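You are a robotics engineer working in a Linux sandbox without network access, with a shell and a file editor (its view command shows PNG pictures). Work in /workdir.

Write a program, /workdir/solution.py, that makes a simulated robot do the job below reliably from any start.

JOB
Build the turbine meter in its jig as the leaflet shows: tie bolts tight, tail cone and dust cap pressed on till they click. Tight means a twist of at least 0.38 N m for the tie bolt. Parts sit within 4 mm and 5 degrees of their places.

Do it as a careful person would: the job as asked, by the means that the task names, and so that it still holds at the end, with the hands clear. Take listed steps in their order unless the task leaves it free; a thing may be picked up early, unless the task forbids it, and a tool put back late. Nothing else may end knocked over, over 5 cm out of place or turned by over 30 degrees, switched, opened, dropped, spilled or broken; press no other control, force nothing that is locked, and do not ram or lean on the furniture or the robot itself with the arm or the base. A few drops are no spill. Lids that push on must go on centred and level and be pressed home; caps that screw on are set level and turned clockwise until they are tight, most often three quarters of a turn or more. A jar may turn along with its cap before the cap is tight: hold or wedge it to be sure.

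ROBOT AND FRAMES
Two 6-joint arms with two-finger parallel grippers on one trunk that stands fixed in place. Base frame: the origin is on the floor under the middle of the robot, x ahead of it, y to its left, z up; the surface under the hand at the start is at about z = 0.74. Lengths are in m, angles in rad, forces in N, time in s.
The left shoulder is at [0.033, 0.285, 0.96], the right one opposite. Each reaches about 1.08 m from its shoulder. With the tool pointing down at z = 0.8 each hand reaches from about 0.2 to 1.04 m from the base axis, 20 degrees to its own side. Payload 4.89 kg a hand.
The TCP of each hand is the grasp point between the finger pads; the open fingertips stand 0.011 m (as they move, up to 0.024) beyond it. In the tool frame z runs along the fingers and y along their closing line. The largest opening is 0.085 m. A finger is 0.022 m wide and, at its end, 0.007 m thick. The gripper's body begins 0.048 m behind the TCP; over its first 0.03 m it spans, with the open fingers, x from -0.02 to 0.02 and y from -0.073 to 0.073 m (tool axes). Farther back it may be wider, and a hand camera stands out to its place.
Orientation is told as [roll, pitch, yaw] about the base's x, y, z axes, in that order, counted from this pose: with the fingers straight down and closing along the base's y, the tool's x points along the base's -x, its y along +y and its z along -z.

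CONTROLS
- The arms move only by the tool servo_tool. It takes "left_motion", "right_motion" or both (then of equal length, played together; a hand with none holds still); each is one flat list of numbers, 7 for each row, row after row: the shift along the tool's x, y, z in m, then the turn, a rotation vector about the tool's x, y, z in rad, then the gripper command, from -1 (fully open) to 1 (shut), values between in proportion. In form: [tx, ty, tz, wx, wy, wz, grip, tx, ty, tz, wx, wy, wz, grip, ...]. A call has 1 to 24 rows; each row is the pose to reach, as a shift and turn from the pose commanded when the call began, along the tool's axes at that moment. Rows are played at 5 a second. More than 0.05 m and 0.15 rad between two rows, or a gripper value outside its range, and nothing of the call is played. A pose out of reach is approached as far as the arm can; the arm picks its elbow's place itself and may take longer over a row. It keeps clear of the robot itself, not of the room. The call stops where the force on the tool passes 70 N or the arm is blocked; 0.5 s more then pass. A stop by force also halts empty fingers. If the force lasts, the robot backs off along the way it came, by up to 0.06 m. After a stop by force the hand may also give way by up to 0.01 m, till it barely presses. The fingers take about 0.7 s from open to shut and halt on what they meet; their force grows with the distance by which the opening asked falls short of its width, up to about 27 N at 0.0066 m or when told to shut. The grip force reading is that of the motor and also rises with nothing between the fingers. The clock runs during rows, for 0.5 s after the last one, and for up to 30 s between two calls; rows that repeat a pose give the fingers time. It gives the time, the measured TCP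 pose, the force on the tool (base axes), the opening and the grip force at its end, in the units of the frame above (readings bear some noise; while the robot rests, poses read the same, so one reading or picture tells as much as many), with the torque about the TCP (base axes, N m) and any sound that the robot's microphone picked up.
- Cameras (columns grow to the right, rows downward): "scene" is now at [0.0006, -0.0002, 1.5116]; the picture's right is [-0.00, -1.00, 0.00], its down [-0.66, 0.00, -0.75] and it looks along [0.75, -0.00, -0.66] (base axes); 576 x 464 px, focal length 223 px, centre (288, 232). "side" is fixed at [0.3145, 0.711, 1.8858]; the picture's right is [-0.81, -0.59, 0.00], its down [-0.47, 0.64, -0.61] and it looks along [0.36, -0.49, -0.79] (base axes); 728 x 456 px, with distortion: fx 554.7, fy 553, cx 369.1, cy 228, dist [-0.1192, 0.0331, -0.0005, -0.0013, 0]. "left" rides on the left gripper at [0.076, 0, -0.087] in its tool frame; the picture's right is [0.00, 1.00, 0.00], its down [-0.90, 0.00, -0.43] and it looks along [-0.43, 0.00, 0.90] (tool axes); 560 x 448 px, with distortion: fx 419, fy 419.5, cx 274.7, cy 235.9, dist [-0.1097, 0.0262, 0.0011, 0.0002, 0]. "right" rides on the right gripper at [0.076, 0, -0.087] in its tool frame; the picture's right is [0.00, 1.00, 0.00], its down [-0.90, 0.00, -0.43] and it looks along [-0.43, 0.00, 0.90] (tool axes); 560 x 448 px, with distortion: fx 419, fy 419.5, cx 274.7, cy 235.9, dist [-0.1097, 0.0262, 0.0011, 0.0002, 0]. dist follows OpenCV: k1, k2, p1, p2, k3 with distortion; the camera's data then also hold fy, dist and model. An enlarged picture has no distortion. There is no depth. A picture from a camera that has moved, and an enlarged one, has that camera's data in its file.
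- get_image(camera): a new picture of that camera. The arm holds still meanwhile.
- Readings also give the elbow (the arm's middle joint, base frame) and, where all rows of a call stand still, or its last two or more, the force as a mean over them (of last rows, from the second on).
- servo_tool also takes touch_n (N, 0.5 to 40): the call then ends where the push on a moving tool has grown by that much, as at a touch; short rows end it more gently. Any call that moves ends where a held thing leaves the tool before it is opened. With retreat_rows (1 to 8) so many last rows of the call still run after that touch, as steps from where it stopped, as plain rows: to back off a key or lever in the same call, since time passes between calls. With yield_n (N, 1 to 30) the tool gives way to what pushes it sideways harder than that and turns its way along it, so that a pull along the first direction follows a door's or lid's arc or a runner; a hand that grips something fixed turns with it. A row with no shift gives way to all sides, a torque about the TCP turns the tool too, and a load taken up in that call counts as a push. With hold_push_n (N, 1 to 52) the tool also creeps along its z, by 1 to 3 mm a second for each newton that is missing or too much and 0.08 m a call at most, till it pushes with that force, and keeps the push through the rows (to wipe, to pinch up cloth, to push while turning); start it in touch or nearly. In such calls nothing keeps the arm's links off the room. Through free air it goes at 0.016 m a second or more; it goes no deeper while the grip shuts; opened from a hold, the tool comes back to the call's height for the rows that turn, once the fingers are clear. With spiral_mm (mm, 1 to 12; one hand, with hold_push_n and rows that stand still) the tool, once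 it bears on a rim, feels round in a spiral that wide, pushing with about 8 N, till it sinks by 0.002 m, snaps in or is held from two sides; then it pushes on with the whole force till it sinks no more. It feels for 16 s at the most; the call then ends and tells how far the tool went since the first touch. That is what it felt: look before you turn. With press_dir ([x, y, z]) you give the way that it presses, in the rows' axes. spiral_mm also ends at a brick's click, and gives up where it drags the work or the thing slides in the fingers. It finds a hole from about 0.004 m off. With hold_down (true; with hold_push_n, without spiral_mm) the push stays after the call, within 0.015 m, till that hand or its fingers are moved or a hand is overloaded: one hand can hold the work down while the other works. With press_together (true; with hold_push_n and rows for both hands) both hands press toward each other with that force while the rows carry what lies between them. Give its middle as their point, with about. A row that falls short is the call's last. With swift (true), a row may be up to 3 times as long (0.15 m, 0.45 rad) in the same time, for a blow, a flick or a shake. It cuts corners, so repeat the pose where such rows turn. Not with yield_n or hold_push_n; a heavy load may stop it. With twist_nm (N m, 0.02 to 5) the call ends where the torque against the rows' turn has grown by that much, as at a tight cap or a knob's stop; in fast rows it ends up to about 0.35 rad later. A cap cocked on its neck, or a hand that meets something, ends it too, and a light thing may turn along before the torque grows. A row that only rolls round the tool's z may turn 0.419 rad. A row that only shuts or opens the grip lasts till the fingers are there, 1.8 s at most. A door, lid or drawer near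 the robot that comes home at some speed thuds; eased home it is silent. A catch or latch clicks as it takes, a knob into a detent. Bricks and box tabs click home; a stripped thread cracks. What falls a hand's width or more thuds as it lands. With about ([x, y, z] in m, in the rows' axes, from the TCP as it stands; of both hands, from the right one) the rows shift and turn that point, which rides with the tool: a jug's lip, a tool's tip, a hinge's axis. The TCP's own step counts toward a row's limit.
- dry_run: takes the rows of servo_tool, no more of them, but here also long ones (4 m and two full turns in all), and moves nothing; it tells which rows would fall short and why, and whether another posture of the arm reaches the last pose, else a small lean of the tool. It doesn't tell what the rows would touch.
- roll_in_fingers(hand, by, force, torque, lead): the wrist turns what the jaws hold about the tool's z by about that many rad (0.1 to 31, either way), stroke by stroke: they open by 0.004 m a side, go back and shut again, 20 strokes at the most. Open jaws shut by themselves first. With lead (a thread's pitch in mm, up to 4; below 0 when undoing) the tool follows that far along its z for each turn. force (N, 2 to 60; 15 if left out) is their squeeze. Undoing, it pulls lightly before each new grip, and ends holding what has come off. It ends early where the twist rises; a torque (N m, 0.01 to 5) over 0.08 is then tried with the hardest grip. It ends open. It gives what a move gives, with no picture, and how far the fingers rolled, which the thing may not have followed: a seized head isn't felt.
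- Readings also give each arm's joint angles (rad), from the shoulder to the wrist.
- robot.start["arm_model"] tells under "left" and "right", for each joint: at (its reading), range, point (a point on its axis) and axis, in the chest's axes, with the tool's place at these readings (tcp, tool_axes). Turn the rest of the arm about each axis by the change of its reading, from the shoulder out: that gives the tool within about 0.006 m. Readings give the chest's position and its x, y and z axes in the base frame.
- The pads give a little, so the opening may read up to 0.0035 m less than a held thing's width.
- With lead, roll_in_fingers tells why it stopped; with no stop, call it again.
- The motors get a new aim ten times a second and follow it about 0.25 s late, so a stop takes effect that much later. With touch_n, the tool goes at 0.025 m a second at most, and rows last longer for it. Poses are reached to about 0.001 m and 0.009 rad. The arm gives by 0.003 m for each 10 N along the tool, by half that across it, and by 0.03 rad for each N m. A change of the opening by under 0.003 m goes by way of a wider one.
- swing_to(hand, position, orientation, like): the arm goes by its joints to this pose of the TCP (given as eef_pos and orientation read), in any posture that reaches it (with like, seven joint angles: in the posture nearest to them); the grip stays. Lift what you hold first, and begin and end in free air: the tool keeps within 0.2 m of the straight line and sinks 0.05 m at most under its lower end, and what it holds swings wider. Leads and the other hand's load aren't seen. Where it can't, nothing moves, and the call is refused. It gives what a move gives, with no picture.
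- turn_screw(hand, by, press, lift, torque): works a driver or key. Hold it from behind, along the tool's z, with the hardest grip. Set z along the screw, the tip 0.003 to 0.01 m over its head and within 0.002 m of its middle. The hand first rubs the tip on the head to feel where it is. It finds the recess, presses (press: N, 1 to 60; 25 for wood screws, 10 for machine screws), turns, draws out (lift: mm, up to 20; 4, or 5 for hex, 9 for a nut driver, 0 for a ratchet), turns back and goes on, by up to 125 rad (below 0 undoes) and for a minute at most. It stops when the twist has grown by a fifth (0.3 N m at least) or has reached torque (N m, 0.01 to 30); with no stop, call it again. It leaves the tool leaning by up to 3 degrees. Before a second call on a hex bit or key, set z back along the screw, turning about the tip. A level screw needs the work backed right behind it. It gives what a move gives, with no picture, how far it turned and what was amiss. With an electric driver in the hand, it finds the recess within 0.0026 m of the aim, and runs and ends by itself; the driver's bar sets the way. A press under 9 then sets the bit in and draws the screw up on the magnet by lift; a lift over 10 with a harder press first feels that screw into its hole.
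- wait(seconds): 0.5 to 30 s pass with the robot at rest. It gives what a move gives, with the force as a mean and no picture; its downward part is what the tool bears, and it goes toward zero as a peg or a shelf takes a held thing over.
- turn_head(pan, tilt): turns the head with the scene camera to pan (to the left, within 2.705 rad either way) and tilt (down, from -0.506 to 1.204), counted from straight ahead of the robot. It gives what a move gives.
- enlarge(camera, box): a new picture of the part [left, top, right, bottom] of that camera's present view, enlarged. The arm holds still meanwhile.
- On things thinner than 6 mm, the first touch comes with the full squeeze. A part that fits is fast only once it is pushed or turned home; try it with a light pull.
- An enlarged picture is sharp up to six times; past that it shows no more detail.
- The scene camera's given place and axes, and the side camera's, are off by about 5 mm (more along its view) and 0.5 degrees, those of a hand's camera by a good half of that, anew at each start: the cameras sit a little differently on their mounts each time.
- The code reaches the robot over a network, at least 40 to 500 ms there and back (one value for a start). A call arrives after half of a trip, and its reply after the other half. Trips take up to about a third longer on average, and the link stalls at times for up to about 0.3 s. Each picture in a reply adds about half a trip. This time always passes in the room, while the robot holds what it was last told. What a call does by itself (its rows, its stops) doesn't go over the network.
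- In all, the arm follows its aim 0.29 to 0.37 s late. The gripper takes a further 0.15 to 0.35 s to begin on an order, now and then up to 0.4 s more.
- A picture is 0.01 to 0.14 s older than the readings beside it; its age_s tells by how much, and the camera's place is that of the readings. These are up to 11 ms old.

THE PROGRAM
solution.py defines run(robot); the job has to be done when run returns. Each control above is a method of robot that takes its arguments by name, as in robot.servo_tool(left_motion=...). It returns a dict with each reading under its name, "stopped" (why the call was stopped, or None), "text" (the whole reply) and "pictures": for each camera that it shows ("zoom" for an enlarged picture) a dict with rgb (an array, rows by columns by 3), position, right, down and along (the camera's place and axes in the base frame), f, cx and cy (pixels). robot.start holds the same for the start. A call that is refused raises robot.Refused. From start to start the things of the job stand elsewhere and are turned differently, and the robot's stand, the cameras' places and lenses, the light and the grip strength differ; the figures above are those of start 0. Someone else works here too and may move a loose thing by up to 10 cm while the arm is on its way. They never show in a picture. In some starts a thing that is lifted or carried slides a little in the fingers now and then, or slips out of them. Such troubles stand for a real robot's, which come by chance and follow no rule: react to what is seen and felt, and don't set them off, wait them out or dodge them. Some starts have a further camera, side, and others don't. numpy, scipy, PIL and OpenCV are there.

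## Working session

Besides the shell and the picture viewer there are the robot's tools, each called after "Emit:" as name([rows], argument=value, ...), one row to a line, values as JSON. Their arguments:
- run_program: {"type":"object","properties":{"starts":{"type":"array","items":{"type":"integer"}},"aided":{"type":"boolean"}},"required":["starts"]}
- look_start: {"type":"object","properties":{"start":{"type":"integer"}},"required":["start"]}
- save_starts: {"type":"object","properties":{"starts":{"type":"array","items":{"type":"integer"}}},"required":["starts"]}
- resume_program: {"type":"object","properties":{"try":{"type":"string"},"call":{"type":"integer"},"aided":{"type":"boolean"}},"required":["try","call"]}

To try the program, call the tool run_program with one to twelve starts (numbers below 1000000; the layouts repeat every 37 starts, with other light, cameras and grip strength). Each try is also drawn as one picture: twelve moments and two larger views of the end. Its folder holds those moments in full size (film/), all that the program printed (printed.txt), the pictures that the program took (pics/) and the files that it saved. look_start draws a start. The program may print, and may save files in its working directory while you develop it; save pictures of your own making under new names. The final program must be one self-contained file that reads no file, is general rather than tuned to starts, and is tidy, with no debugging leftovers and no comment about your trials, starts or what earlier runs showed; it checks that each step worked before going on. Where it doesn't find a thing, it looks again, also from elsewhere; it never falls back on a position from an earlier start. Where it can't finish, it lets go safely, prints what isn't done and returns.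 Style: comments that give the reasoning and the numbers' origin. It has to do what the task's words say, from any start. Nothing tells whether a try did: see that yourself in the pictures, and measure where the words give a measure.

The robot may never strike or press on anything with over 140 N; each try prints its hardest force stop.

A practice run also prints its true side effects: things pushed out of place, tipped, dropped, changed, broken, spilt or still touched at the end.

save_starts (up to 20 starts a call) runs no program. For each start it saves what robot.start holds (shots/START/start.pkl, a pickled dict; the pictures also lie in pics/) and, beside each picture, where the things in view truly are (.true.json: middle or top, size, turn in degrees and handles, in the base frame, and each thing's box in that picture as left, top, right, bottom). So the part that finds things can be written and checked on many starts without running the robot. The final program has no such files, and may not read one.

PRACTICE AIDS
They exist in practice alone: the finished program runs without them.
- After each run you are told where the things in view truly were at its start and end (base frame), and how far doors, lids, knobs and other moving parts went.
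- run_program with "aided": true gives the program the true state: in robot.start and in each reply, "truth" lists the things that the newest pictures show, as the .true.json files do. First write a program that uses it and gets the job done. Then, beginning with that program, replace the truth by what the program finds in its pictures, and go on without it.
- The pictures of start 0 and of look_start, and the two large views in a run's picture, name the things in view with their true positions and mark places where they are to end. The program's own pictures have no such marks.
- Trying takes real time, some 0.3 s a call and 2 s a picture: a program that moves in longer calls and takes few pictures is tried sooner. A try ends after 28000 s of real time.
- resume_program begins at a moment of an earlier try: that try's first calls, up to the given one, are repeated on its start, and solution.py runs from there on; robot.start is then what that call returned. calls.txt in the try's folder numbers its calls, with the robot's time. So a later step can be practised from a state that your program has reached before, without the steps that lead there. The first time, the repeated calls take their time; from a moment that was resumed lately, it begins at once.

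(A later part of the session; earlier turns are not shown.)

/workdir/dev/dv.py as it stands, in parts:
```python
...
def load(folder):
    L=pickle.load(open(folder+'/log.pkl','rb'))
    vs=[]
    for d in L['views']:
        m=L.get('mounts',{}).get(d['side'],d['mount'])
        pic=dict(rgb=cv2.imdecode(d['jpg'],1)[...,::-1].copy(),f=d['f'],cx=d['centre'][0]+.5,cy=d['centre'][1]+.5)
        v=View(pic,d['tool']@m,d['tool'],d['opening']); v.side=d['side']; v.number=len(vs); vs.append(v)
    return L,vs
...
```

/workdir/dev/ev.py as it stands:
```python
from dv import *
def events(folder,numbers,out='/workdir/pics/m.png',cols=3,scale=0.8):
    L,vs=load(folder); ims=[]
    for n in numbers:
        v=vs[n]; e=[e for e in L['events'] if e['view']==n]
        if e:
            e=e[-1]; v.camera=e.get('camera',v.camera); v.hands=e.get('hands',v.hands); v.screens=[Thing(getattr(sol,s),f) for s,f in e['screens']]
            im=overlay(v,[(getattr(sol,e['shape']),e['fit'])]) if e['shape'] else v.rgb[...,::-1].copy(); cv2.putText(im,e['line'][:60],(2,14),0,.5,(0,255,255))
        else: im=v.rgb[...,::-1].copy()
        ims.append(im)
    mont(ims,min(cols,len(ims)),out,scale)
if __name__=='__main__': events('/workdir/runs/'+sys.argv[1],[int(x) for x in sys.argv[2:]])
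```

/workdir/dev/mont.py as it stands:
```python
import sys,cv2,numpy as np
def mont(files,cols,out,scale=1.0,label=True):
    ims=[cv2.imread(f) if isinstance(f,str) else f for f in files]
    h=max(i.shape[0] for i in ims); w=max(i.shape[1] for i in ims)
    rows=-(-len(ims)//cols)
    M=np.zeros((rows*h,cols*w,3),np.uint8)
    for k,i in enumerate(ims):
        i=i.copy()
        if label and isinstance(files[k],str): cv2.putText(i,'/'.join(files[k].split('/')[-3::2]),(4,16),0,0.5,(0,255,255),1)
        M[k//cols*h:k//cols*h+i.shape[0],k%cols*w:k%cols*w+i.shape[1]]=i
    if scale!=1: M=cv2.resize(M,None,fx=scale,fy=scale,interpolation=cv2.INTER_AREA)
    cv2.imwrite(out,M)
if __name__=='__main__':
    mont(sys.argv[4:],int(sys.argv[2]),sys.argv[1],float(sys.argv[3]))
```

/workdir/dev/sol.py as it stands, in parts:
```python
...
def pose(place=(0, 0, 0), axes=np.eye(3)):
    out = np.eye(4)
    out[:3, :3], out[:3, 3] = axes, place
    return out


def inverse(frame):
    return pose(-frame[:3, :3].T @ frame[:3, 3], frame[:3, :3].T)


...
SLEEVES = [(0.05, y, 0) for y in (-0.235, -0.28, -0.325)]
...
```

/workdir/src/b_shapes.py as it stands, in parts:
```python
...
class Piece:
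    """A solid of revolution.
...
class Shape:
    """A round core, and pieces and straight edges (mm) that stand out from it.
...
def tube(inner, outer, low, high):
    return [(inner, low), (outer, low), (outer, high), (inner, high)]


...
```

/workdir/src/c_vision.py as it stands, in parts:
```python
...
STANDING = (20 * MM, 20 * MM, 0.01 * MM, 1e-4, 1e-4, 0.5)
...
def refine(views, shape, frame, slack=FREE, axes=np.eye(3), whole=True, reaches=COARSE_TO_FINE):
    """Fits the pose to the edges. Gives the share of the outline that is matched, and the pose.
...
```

View /workdir/pics/m.png

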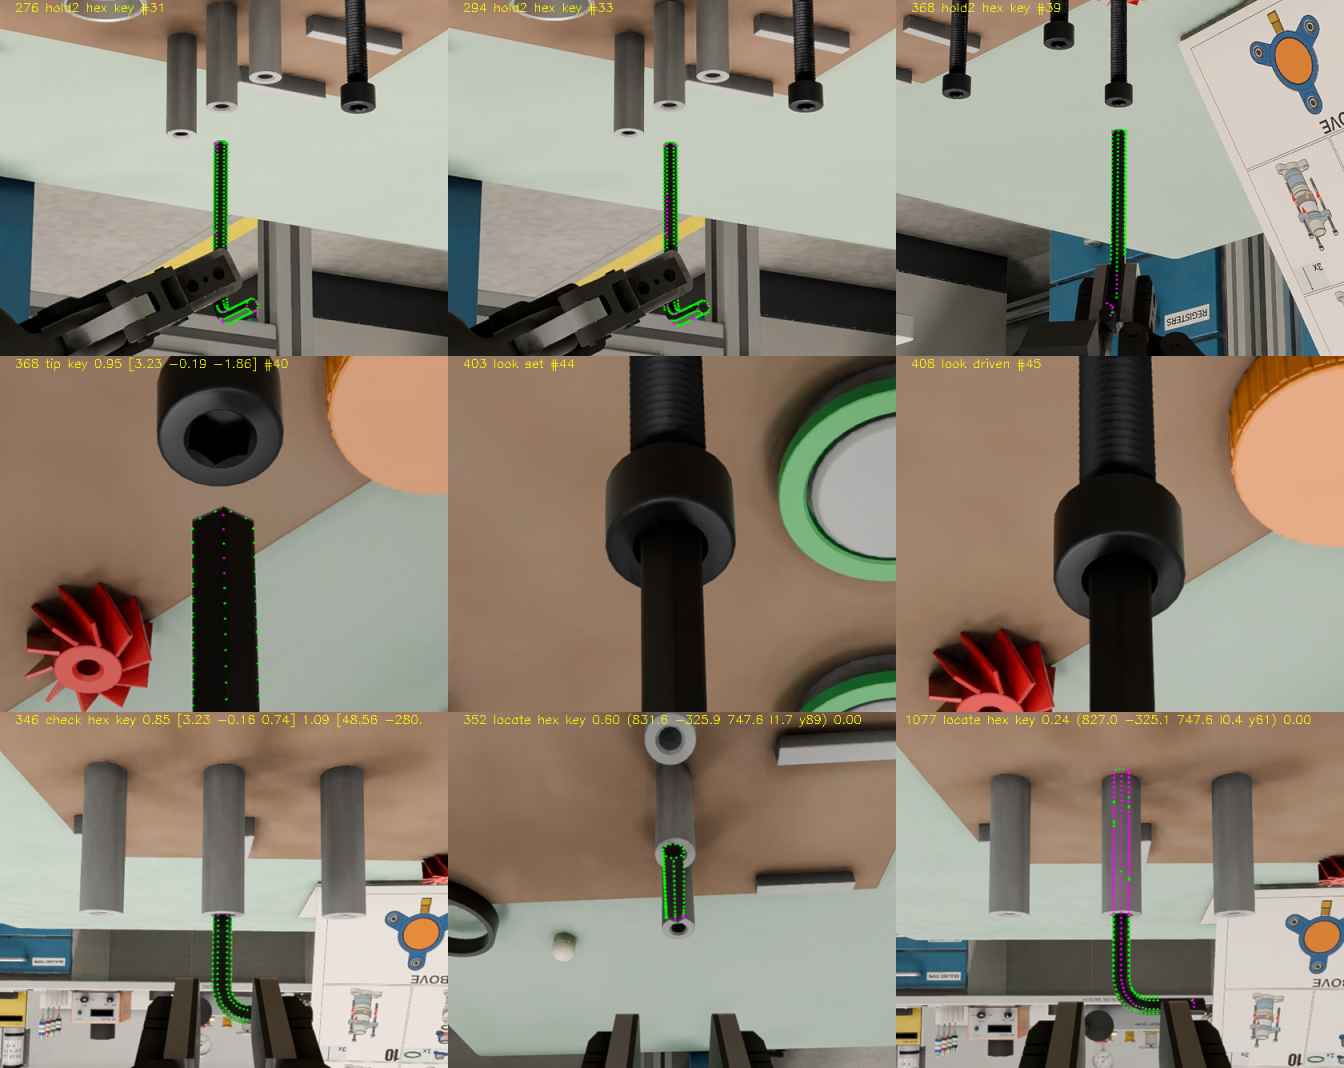

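```bash
cd /workdir; for s in 1 10 2 5; do tail -3 runs/015_start$s/notes.txt | cut -c1-120; done; for s in 2 4 5 9; do echo $s; grep -A8 'grip 1[23]' runs/015_start$s/notes.txt | grep -e side -e 'hold ' -e lowered -e thread -e check| cut -c1-105 | tail -14; done; cd dev; export OMP_NUM_THREADS=1; python3 - <<'E'
from ev import *
ims=[]
for s in (1,10,2,5):
    L,vs=load('/workdir/runs/015_start%d'%s); n=len(vs)
    events('/workdir/runs/015_start%d'%s,[n-2,n-1],'/workdir/pics/a.png',scale=0.6); ims.append(cv2.imread('/workdir/pics/a.png'))
mont(ims,2,'/workdir/pics/m.png')
L,vs=load('/workdir/runs/015_start0'); B=L['board']
for r in (7.2,7.6,7.8,8,8.2):
  for h in (55,56):
    S=Shape([Piece(tube(4.3,r,0,h),[(r,h)])]); out=[]
    for n in (30,36,37,83,84):
        v=vs[n]; m,F=refine([v],S,B@pose(SLEEVES[1]),STANDING); out.append('%.2f %s'%(m,((inverse(B)@F)[:2,3]*1e3).round(1)))
    print(r,h,out)
E
```

```text
  281 side mark 0.55 [-0.40 1.51 -0.00] #31
  281 hold hex key 0.33 [0.17 0.07 0.87] [0.04 -0.51 0.49] #30
  281 hold2 hex key #31
  119 side mark 0.66 [0.42 -0.07 -0.00] #19
  119 hold tie bolt 0.33 [-0.61 -0.32 -0.02] [0.01 -0.36 -0.12] #18
  119 hold2 tie bolt #19
  822 side mark 0.57 [-1.61 0.07 0.00] #70
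  822 hold tie bolt 0.36 [-0.37 -0.51 6.34] [0.22 0.11 -0.00] #69
  822 hold2 tie bolt #70
  739 side mark 0.65 [1.81 0.42 0.00] #68
  739 hold tie bolt 0.31 [-0.12 0.01 -0.65] [-0.01 0.18 0.10] #67
  739 hold2 tie bolt #68
2
  690 side mark 0.60 [-1.59 0.48 0.00] #62
  690 hold tie bolt 0.42 [-0.83 0.27 -0.22] [-0.09 -0.12 0.31] #61
  730 lowered [0.63 0.10 1.14] [1.50 -0.50 0.40] stopped in row 19 (right hand): the force on the tool ch
  735 check tie bolt 0.84 [0.04 0.05 -1.49] 1.19 [43.43 0.32 13.00] -0.00 #63
  753 side mark 0.54 [-1.89 0.20 0.00] #66
  753 hold tie bolt 0.47 [-0.03 -0.47 -1.27] [0.09 -0.23 0.01] #65
  798 lowered [0.50 -0.06 1.77] [0.20 -0.60 1.80] stopped in row 19 (right hand): the force on the tool c
  803 check tie bolt 0.82 [0.15 0.36 -1.17] 0.39 [-21.40 37.59 13.00] 0.00 #67
  822 side mark 0.57 [-1.61 0.07 0.00] #70
  822 hold tie bolt 0.36 [-0.37 -0.51 6.34] [0.22 0.11 -0.00] #69
4
  644 side mark 0.55 [-1.04 0.08 0.00] #61
  644 hold tie bolt 0.46 [-1.19 0.60 0.00] [-0.11 -0.28 0.78] #60
  688 lowered [0.78 0.69 0.72] [0.30 2.00 4.40] 
  689 thread 0.72 [0.00 0.00 -0.20]
  693 check tie bolt 0.59 [0.41 0.15 -1.11] 0.76 [43.53 0.20 13.00] -0.00 #62
  712 side mark 0.45 [-0.57 0.34 0.00] #65
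  712 hold tie bolt 0.57 [-0.43 0.73 -0.24] [-0.06 -0.11 0.43] #64
  751 lowered [-0.21 0.32 0.84] [0.00 0.70 0.50] stopped in row 19 (right hand): the force on the tool ch
  755 check tie bolt 0.89 [0.63 0.18 -1.49] 0.53 [-21.26 37.54 13.00] -0.00 #66
5
  662 side mark 0.70 [1.44 0.32 0.00] #62
  662 hold tie bolt 0.48 [0.83 0.08 3.36] [-0.02 0.06 0.12] #61
  694 lowered [0.33 -0.37 -2.17] [0.20 -0.10 -0.60] 
  696 thread -2.87 [1.10 0.00 -0.30]
  700 check tie bolt 0.70 [-0.02 -0.43 -1.02] 0.67 [43.02 -0.37 13.00] 0.00 #63
9
  743 side mark 0.72 [-0.82 0.03 0.00] #71
  743 hold tie bolt 0.63 [-0.16 0.60 -1.67] [-0.12 -0.27 0.85] #70
  776 lowered [-0.83 -1.81 2.24] [-0.50 0.10 -0.20] stopped in row 19 (right hand): the force on the tool
  781 check tie bolt 0.78 [-0.10 -0.45 -0.78] 0.63 [42.91 -0.35 13.00] -0.00 #72
7.2 55 ['0.36 [  49.  -280.3]', '0.47 [  49.4 -279.4]', '0.30 [  50.2 -278.6]', '0.34 [  49.9 -279. ]', '0.57 [  49.5 -279.3]']
7.2 56 ['0.41 [  49.  -280.5]', '0.54 [  49.5 -280.7]', '0.23 [  50.3 -279.5]', '0.35 [  50.  -280.1]', '0.54 [  49.8 -279.3]']
7.6 55 ['0.52 [  49.6 -280.1]', '0.31 [  49.8 -279.9]', '0.51 [  49.9 -279.1]', '0.56 [  49.6 -279.5]', '0.53 [  49.9 -279.8]']
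7.6 56 ['0.64 [  48.5 -280. ]', '0.28 [  49.9 -280. ]', '0.53 [  49.9 -278.3]', '0.56 [  49.6 -278.7]', '0.24 [  50. -280.]']
7.8 55 ['0.93 [  50.1 -280. ]', '0.74 [  50.1 -280. ]', '0.60 [  50.2 -279.3]', '0.48 [  50.  -279.7]', '0.82 [  50.2 -280.1]']
7.8 56 ['0.93 [  48.4 -280. ]', '0.72 [  50.1 -280. ]', '0.72 [  50.2 -278.5]', '0.62 [  50.  -278.8]', '0.69 [  50.3 -280. ]']
8 55 ['0.86 [  50.1 -279.9]', '0.74 [  50.5 -280. ]', '0.83 [  50.1 -279.5]', '0.75 [  50.  -279.9]', '0.82 [  50.6 -280. ]']
8 56 ['0.73 [  48.3 -279.9]', '0.72 [  50.6 -280. ]', '0.79 [  50.2 -278.7]', '0.71 [  49.9 -279. ]', '0.72 [  50.7 -280. ]']
8.2 55 ['0.68 [  50.1 -279.6]', '0.44 [  50.8 -279.9]', '0.67 [  50.1 -279.8]', '0.60 [  50.  -280.2]', '0.67 [  50.9 -280. ]']
8.2 56 ['0.70 [  48.3 -279.6]', '0.43 [  50.9 -279.9]', '0.51 [  50.1 -279.1]', '0.50 [  50.  -279.3]', '0.54 [  51.1 -279.9]']
```

View /workdir/pics/m.png

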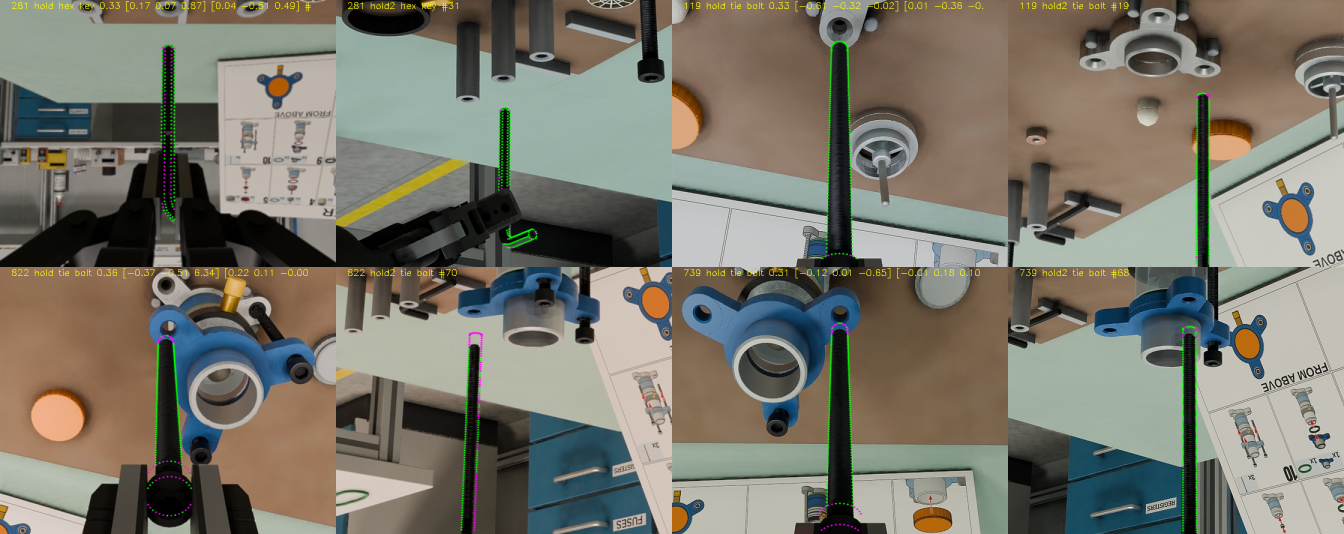

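```bash
cd /workdir; for s in 3 7 11; do echo == $s; awk '/ plan /{f=1} f' runs/015_start$s/notes.txt | grep -v -e ' still ' -e ' aim ' -e ' down ' -e 'survey [^i]' | sed 's/stopped in row \([0-9]*\) (.* hand): the force on the tool changed by as much as was asked/T\1/; s/the .* arm was stopped on its way: //' | cut -c1-120 | head -32; done; cd dev; python3 - <<'E'
from dv import *
for s in (3,7,11):
    L=pickle.load(open('/workdir/runs/015_start%d/log.pkl'%s,'rb'))
    for k,m in enumerate(L['moves']):
        if 'left the tool' in m['text'] or 'heard' in m['text']:
            print(s,[(round(x['clock']),((inverse(L['board'])@x['tool'])[:3,3]*1e3).round(),round(x['opening']*1e3,1)) for x in L['moves'][k-1:k+1]],[l[:80] for l in m['text'].split('\n') if 'heard' in l])
E
```

```text
== 3
   44 plan tie bolt right 27.00 [0.03 0.14] (459.5 -713.6 903.7 l24.0 y-45) (620.2 -543.9 916.7 l24.0 y-30)
   82 locate tie bolt 0.84 (463.6 -717.4 748.5 l0.0 y-45) 0.00 0.00 0.00 #13
   90 grip 11.80 [0.10 -0.40 2.50] 24.10
== 7
   67 plan gasket right 64.00 [0.11 0.04] (704.9 72.9 777.4 l0.0 y30) (785.1 -44.9 782.1 l0.0 y15)
  107 locate gasket 0.95 (705.3 73.0 757.3 l0.6 y0) 0.00 0.55 0.00 #17
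  115 grip 50.00 [-0.50 0.00 -0.30] 29.70
  121 TROUBLE stopped in row 13 (right hand): the held thing left the tool; the commanded pose is now the measured one
  123 plan gasket left 64.00 [0.11 0.02] (786.9 73.1 777.4 l0.0 y-15) (785.1 -44.9 782.1 l0.0 y-30)
  134 locate gasket 0.96 (786.9 73.2 757.3 l0.7 y0) 0.00 0.66 0.00 #19
  142 grip 48.40 [-0.30 0.70 -0.40] 29.40
  147 hold gasket 0.88 [-0.51 -0.01 0.33] [-0.89 -0.05 0.05] #20
  154 lowered [0.58 -0.28 4.47] [-0.70 -0.50 0.90] T10
  158 check gasket 0.92 [0.70 -0.07 3.56] 0.21 [1.88 -0.39 14.00] 0.00 #21
  158 NOT SEATED
  158 plan inlet spool left 64.00 [0.11 0.05] (753.2 254.1 779.1 l0.0 y0) (785.1 -44.9 797.1 l0.0 y-30)
  164 locate inlet spool 0.87 (753.3 254.1 748.0 l0.0 y0) -0.20 0.14 0.00 #22
  172 grip 49.60 [-0.20 -0.20 0.10] 30.40
  179 hold inlet spool 0.85 [0.08 0.14 0.03] [-0.27 -0.05 0.02] #23
  187 lowered [-0.44 -0.11 3.97] [-0.20 0.00 0.70] T8
  190 hold inlet spool 0.82 [0.03 0.02 -0.01] [-0.03 0.02 0.00] #24
  196 lowered [0.23 0.82 4.08] [-0.60 -0.10 0.40] T7
  214 spiral 2.68 [-3.70 -4.70 7.20] the left tool went since the first touch: [0.0002, 0.001, -0.0012]
  217 hold inlet spool 0.82 [-0.25 -0.04 -1.42] [0.36 0.19 -0.06] #25
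  224 lowered [-0.16 0.17 9.31] [1.30 0.40 1.60] T4
  241 spiral 8.71 [-5.20 -3.50 6.90] the left tool went since the first touch: [0.0008, 0.0011, -0.0005]
  244 hold inlet spool 0.82 [0.25 0.02 4.81] [-0.29 0.23 0.08] #26
  246 hold inlet spool 0.83 [-0.07 0.04 0.10] [-0.05 -0.02 0.01] #27
  254 lowered [0.06 0.38 3.89] [0.00 0.50 1.20] T8
  271 spiral 3.60 [-5.60 -5.10 9.70] the left tool went since the first touch: [0.0005, 0.0012, -0.0003]
== 11
   71 plan gasket right 64.00 [0.12 -0.11] (704.8 -27.0 777.2 l0.0 y15) (784.8 -145.0 781.9 l0.0 y15)
  112 locate gasket 0.98 (705.1 -26.8 757.1 l0.1 y-0) 0.00 0.14 0.00 #17
  122 grip 48.20 [-0.40 -0.70 0.20] 36.20
  128 hold gasket 0.92 [0.30 -0.01 0.06] [0.01 -0.19 0.00] #18
  137 lowered [-0.25 0.18 1.54] [0.80 -0.70 0.90] T12
  142 check gasket 1.00 [-0.29 -0.01 0.18] 0.15 [-0.21 0.02 14.00] -0.00 #19
  142 plan inlet spool left 64.00 [0.11 0.03] (805.4 232.3 775.7 l14.7 y1) (784.4 -144.7 797.0 l8.0 y-30)
  152 locate inlet spool 0.92 (805.7 225.5 745.4 l13.0 y0) -0.06 13.01 0.00 #20
  161 grip 49.80 [-0.30 -0.90 -0.20] 36.80
  166 TROUBLE stopped in row 8 (left hand): the held thing left the tool; the commanded pose is now the measured one
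  186 survey inlet spool 0.61 (800.7 240.0 739.8 l0.0 y-0)
  186 plan inlet spool left 64.00 [0.11 0.06] (800.2 240.0 771.0 l8.0 y-0) (784.4 -144.7 797.0 l8.0 y-30)
  198 locate inlet spool 0.91 (800.6 239.8 739.8 l0.0 y-0) -0.13 0.20 0.00 #30
  207 grip 49.40 [-0.10 0.00 0.40] 37.00
  213 TROUBLE stopped in row 10 (left hand): the held thing left the tool; the commanded pose is now the measured one
  232 survey inlet spool 0.19 (799.1 239.2 747.8 l18.7 y-0)
  255 survey inlet spool 0.17 (805.9 250.7 739.8 l0.0 y-0)
  280 survey inlet spool 0.23 (801.9 254.2 739.8 l0.0 y-0)
  304 survey inlet spool 0.18 (799.0 239.7 747.8 l18.7 y-0)
3 [(90, array([  45., -234.,  156.]), 11.8), (92, array([  45., -235.,  208.]), 0.0)] []
7 [(118, array([-80., 118.,  94.]), 49.4), (121, array([-1., -1., 66.]), 0.1)] ['heard: thud']
11 [(164, array([ 20., 377.,  93.]), 49.8), (166, array([ 13., 284., 211.]), 0.1)] []
11 [(210, array([ 15., 385.,  89.]), 49.4), (213, array([  8., 224., 211.]), 0.3)] []
```

```bash
cd /workdir; ls; wc -l src/*.py dev/*.py; cat dev/build.sh; cat src/a_head.py src/b_shapes.py
```

```text
dev
pics
runs
shots
solution.py
src
start0
   104 src/a_head.py
   192 src/b_shapes.py
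   209 src/c_vision.py
   219 src/d_hand.py
   123 src/e_board.py
   146 src/e_parts.py
   281 src/f_bench.py
   181 src/g_hands.py
    53 src/h_key.py
    65 src/i_job.py
     2 dev/blob.py
    46 dev/cal1.py
    38 dev/cal2.py
    22 dev/col.py
    14 dev/col2.py
    27 dev/dv.py
    12 dev/ev.py
    33 dev/fake.py
    52 dev/geo.py
    13 dev/geo2.py
    30 dev/geo3.py
    15 dev/hand.py
    22 dev/k1.py
    38 dev/lib0.py
    58 dev/log.py
    24 dev/mk9.py
    14 dev/mont.py
    20 dev/orth.py
    11 dev/r1.py
    14 dev/r2.py
     9 dev/r3.py
    10 dev/r4.py
    17 dev/s1.py
  1573 dev/sol.py
    21 dev/t1.py
    13 dev/t2.py
    60 dev/t3.py
    16 dev/t4.py
   162 dev/t5.py
    48 dev/v0.py
  4007 total
#!/bin/bash
# build.sh [tail.py]: the clean program goes to dev/sol.py; solution.py gets it plus a development tail
cd /workdir; cat src/*.py > dev/sol.py; cat dev/sol.py $@ > solution.py
"""Builds the turbine meter in its jig, in the order of the leaflet.

The head camera finds the board, the hand cameras find the parts on it. Each
part is measured by fitting the edges of its model to an enlarged picture three
times: where it lies, how it sits in the fingers, and where it has come to rest
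on the stack. The last fit checks the step and gives the aim of the next one.

Lengths are in m and angles in rad, except in the tables of shapes (mm). A pose
is a 4 x 4 matrix. A part's frame has its origin in the middle of its foot and z
up along its axis.
"""
import collections
import functools
import itertools

import cv2
import numpy as np
from scipy.optimize import least_squares
from scipy.spatial.transform import Rotation

MM = 1e-3
DEG = np.pi / 180
UP = np.array([0.0, 0.0, 1.0])
TOOL_DOWN = np.diag([-1.0, 1.0, -1.0])  # the tool's axes at orientation [0, 0, 0]


class Trouble(Exception):
    """A step did not work; the text says what was seen or felt."""


class Awkward(Trouble):
    """The part is at hand, but can't go to its place as it lies or is held."""


# --------------------------------------------------------------------------
# Poses
# --------------------------------------------------------------------------

def turn(vector):
    return cv2.Rodrigues(np.asarray(vector, float))[0]


def turn_vector(matrix):
    return Rotation.from_matrix(matrix[:3, :3]).as_rotvec()


def about_z(angle):
    return turn([0, 0, angle])


def pose(place=(0, 0, 0), axes=np.eye(3)):
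    out = np.eye(4)
    out[:3, :3], out[:3, 3] = axes, place
    return out


def inverse(frame):
    return pose(-frame[:3, :3].T @ frame[:3, 3], frame[:3, :3].T)


def carry(frame, points):
    """Points given in the frame, in the axes that the frame is given in."""
    return np.asarray(points, float) @ frame[:3, :3].T + frame[:3, 3]


def shifted(frame, shift):
    return pose(frame[:3, 3] + shift, frame[:3, :3])


def spun(frame, angle):
    """The frame, turned about its own z."""
    return frame @ pose(axes=about_z(angle))


def unit(vectors):
    vectors = np.asarray(vectors, float)
    return vectors / (np.linalg.norm(vectors, axis=-1, keepdims=True) + 1e-12)


def swing(start, end):
    """The smallest rotation that takes one direction to another."""
    axis = np.cross(start, end)
    angle = np.arctan2(np.linalg.norm(axis), np.dot(start, end))
    return turn(angle * unit(axis + [1e-9, 0, 0]))


def lean_of(frame):
    return np.arccos(np.clip(frame[2, 2], -1, 1))


def yaw_of(frame):
    """The turn about the vertical that is left once the lean is taken out."""
    level = swing(frame[:3, 2], UP) @ frame[:3, :3]
    return np.arctan2(level[1, 0], level[0, 0])


def wrap(angle, period=2 * np.pi):
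    return (angle + period / 2) % period - period / 2


def apart(first, second):
    """The level distance between two poses."""
    return np.linalg.norm(first[:2, 3] - second[:2, 3])


# --------------------------------------------------------------------------
# Shapes. All sizes were measured in calibrated pictures from several sides.
# --------------------------------------------------------------------------

class Piece:
    """A solid of revolution.

    outline: the corners (r, z) of its section, anticlockwise, in mm.
    rings: the circles (r, z) that show as edges in a picture.
    """
    CELL = 0.2  # mm; the grid in which the section is looked up

    def __init__(self, outline, rings, place=(0, 0, 0), axes=np.eye(3), clear=False):
        self.frame = pose(np.array(place) * MM, axes)
        self.clear = clear
        corners = np.array(outline, float)
        self.size = corners.max(0) * MM
        # The section is shrunk by a cell, so that an edge doesn't hide itself.
        cells = np.round(corners / self.CELL).astype(np.int32) + [0, 2]
        section = np.zeros(cells.max(0)[::-1] + 3, np.uint8)
        self.section = cv2.erode(cv2.fillPoly(section, [cells], 1), np.ones((3, 3)))
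        self.rings = self.dotted(rings)
        # Any other corner shows only where one of its two faces is turned away.
        faces = unit((np.roll(corners, -1, 0) - corners)[:, ::-1] * [1, -1])
        self.folds = self.dotted([(*corner, *faces[k - 1], *faces[k])
                                  for k, corner in enumerate(outline)
                                  if corner not in rings and corner[0] > corners[:, 0].min()], 7)
        # Outward faces give the contour: (r, z, the normal's r and z) every 1.5 mm.
        skin = []
        for start, end in zip(corners, np.roll(corners, -1, 0)):
            run = end - start
            count = int(np.linalg.norm(run) / 1.5) if run[1] > 0 else 0
            skin += [(*(start + run * (k + 0.5) / count) * MM, *unit([run[1], -run[0]]))
                     for k in range(count)]
        self.skin = np.array(skin).reshape(-1, 4)
        # The surface as points 3 mm apart, to keep the hands clear of it.
        a, r, z = np.array([(angle, *spot) for start, end in zip(corners, np.roll(corners, -1, 0))
                            for spot in np.linspace(start, end, 1 + int(np.hypot(*end - start) / 3), False)
                            for angle in np.linspace(0, 2 * np.pi, 1 + int(2 * spot[0]), False)]).T
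        self.cloud = carry(self.frame, np.c_[r * np.cos(a), r * np.sin(a), z] * MM)

    @staticmethod
    def dotted(circles, columns=3):
        """Rows (angle, r, z, ...) for a point every 2 mm or so round each circle."""
        return np.array([(angle, r * MM, z * MM, *rest) for r, z, *rest in circles
                         for angle in np.linspace(0, 2 * np.pi, max(36, int(3 * r)), False)]
                        ).reshape(-1, columns)

    def edges(self, eye):
        """Points on the rings and on the contour as seen from eye, and their tangents."""
        eye = carry(inverse(self.frame), eye)
        a, r, z, out, up, next_out, next_up = self.folds.T
        level, rise = eye[0] * np.cos(a) + eye[1] * np.sin(a) - r, eye[2] - z
        folded = (out * level + up * rise) * (next_out * level + next_up * rise) < 0
        a, r, z = np.vstack([self.rings, self.folds[folded, :3]]).T
        points = [np.c_[r * np.cos(a), r * np.sin(a), z]]
        tangents = [np.c_[-np.sin(a), np.cos(a), 0 * a]]
        r, z, out, up = self.skin.T
        # On the contour the normal is square to the line of sight.
        cosine = (r * out - (eye[2] - z) * up) / (out * np.hypot(*eye[:2]) + 1e-9)
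        seen = abs(cosine) < 0.97
        r, z, out, up = self.skin[seen].T
        for sign in (-1, 1):
            a = np.arctan2(eye[1], eye[0]) + sign * np.arccos(cosine[seen])
            points.append(np.c_[r * np.cos(a), r * np.sin(a), z])
            tangents.append(np.c_[-up * np.cos(a), -up * np.sin(a), out])
        return carry(self.frame, np.vstack(points)), np.vstack(tangents) @ self.frame[:3, :3].T

    def holds(self, points):
        local = carry(inverse(self.frame), points) / (self.CELL * MM)
        rows, columns = self.section.shape
        row = np.clip(local[..., 2] + 2.5, 0, rows - 1).astype(int)
        column = np.minimum(np.hypot(local[..., 0], local[..., 1]) + 0.5, columns - 1)
        return self.section[row, column.astype(int)] > 0


class Shape:
    """A round core, and pieces and straight edges (mm) that stand out from it.

    hull: pieces that take up room but have no edges to go by.
    period: the turn after which the shape looks the same; None if it is round.
    """
    SIGHT = np.cumsum(np.linspace(0.7, 3, 36)) * MM  # steps along a line of sight

    def __init__(self, core, extras=(), lines=(), period=None, hull=()):
        self.core, self.extras, self.period = list(core), list(extras), period
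        self.body = self.core + list(hull)
        self.cloud = np.vstack([piece.cloud for piece in self.body + self.extras])
        self.radius = max(piece.size[0] for piece in self.body)
        self.height = self.cloud[:, 2].max()
        self.middle = UP * self.height / 2
        self.span = np.hypot(*self.cloud[:, :2].T).max()
        self.lines = np.array([(start + (end - start) * (k + 0.5) / count, unit(end - start))
                               for start, end in np.reshape(lines, (-1, 2, 3)) * MM
                               for count in [1 + int(np.linalg.norm(end - start) / (2 * MM))]
                               for k in range(count)]).reshape(-1, 2, 3)

    def edges(self, eye, whole=True):
        """The edge points that an eye (in the shape's frame) sees, and their tangents.

        whole: with all that stands out from the core, whose turn must then be known.
        """
        whole = whole or not self.core
        found = [piece.edges(eye) for piece in self.core + self.extras * whole]
        found += [(self.lines[:, 0], self.lines[:, 1])] * whole
        points, tangents = (np.vstack(each) for each in zip(*found))
        seen = ~self.hides(points, eye, whole)
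        return points[seen], tangents[seen]

    def hides(self, points, eye, whole=True):
        sight = points[:, None] + unit(eye - points)[:, None] * self.SIGHT[:, None]
        hidden = np.zeros(len(points), bool)
        for piece in self.body + self.extras * whole:
            if not piece.clear:
                hidden |= piece.holds(sight).any(1)
        return hidden


def tube(inner, outer, low, high):
    return [(inner, low), (outer, low), (outer, high), (inner, high)]


def spigot(z):
    """The chamfered steel collar, 10 mm high, that centres the next part."""
    top = [(19, z + 8.8), (17.8, z + 10), (17, z + 10), (16.3, z + 9.3)]
    return Piece([(16.3, z), (19, z)] + top, top + [(19, z)])


def lugs(thickness, mouth, bore, depth):
    """The three bolt lugs of a flange, and their straight upper edges."""
    pieces, lines = [], []
    for angle in LUG_ANGLES:
        axes = about_z(angle)
        hole = [(mouth, thickness), (bore, thickness - depth)]
        pieces.append(Piece([(bore, 0), (11, 0), (11, thickness)] + hole,
                            [(11, thickness)] + hole, axes @ [BOLT_CIRCLE / MM, 0, 0]))
        lines += [[axes @ (x, y, thickness) for x in (28, 43)] for y in (-11, 11)]
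    return dict(extras=pieces, lines=lines, period=2 * np.pi / 3)


def bent_hexagon(long, short, bend, corner):
    """The hex key, standing on its long arm, with the short one along x."""
    tilts = np.r_[0, 0, 30, 60, 90, 90] * DEG
    path = np.c_[bend - bend * np.cos(tilts), 0 * tilts, long - bend + bend * np.sin(tilts)]
    path[0, 2], path[-1, 0] = 0, short
    section = np.array([about_z(angle) @ [corner, 0, 0] for angle in np.arange(7) * 60 * DEG])
    rings = [spot + section @ turn([0, tilt, 0]).T for spot, tilt in zip(path, tilts)]
    lines = [(a[k], b[k]) for a, b in zip(rings, rings[1:]) for k in range(6)]
    lines += [ring[k:k + 2] for ring in (rings[0], rings[-1]) for k in range(6)]
    rods = [Piece(tube(0, 0.87 * corner, 0, np.linalg.norm(b - a)), [], a, swing(UP, unit(b - a)))
            for a, b in zip(path, path[1:])]
    return Shape([], lines=lines, period=2 * np.pi, hull=rods)


BOLT_CIRCLE = 43 * MM
LUG_ANGLES = np.array([0, 120, -120]) * DEG
ALONG_X = turn([0, np.pi / 2, 0])

BASE = Shape([Piece(tube(16.3, 29, 0, 14), [(29, 14)]), spigot(14)], **lugs(14, 7, 3.9, 3))
GASKET = Shape([Piece(tube(20, 25, 0, 4), [(20, 4), (25, 3.8), (25, 0.3)])])
SPOOL = Shape([Piece(tube(16.3, 25, 0, 29.7), [(25, 29.7), (25, 0)]), spigot(30)])
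STRAIGHTENER = Shape([Piece(tube(0, 15.8, 0.6, 29.6),
                            [(15.8, 29.6), (14.4, 30), (8, 30), (7, 30)])])
CARRIER = Shape([Piece(tube(16.3, 25, 0, 13.8), [(25, 13.8), (25, 0)]), spigot(14),
                 Piece([(0, 16), (6, 16), (6, 25.5), (2.5, 25.5), (2.5, 63), (1.5, 64), (0, 64)],
                       [(6, 25.5)])])
BEARING = Shape([Piece([(2.7, 0), (8, 0), (8, 7.7), (3.8, 8), (2.7, 6.9)],
                       [(8, 7.7), (6.6, 8), (4.8, 8), (3.8, 8), (2.7, 6.9), (8, 0)])])
ROTOR = Shape([Piece([(2.7, 0), (8, 0), (8, 14), (3.8, 14), (2.7, 12.9)],
                     [(8, 14), (3.8, 14), (2.7, 12.9)])],
              hull=[Piece(tube(7, 15, 0.5, 13), [])])  # the blades
CONE = Shape([Piece([(0, 0), (8, 0), (8, 11.5), (6.2, 15), (2, 18), (0, 18)], [(8, 0), (8, 7.5)])])
HOUSING = Shape([Piece(tube(16.3, 29, 0, 9.5), [(29, 9.5), (16.3, 9.5), (25, 9.5)]),
                 Piece(tube(16.3, 25, 9.5, 49.3), [(25, 49.3)], clear=True), spigot(50)])
COLLAR = Shape([Piece(tube(25.6, 29.5, 0, 14), [(29.5, 14), (25.6, 14)])],
               [Piece([(0, 0), (5, 0), (5, 11), (5.9, 11), (5.9, 20), (4.9, 21), (0, 21)], [(5.9, 11)],
                      (29.5, 0, 7), ALONG_X)], period=2 * np.pi)
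FLANGE = Shape([Piece(tube(16.3, 29, 0, 12), [(29, 12)]),
                Piece([(16.3, 12), (20, 12), (20, 34.8), (18.8, 36), (16.3, 36)],
                      [(20, 34.8), (18.8, 36), (16.3, 36), (20, 12)])], **lugs(12, 5.2, 4.2, 1))
CAP = Shape([Piece(tube(0, 22.9, 0, 13.4), [(22.9, 13.4), (22.9, 0)])])
BOLT = Shape([Piece([(0, 0), (4, 0), (4, 130), (6.5, 130), (6.5, 138), (0, 138)],
                    [(6.5, 138), (6.5, 130), (4, 0)])])

KEY = bent_hexagon(91, 32.5, 10, 3.4)

JIG_PINS = Shape([], hull=[Piece(tube(0, 3.2, 0, 12), [], about_z(angle) @ [43, y, 0])
                           for angle in LUG_ANGLES for y in (-14.5, 14.5)])
PEG = Shape([Piece(tube(0, 22, 0, 9), []), Piece(tube(0, 18.5, 9, 15), [(18.5, 15)])])
SLEEVE = Shape([Piece(tube(4.3, 7.2, 0, 55), [(7.2, 55), (4.3, 55)])])
RAIL = Shape([], hull=[Piece(tube(0, 5, 0, 55), [], (-27.5, 0, 5), ALONG_X)])
```

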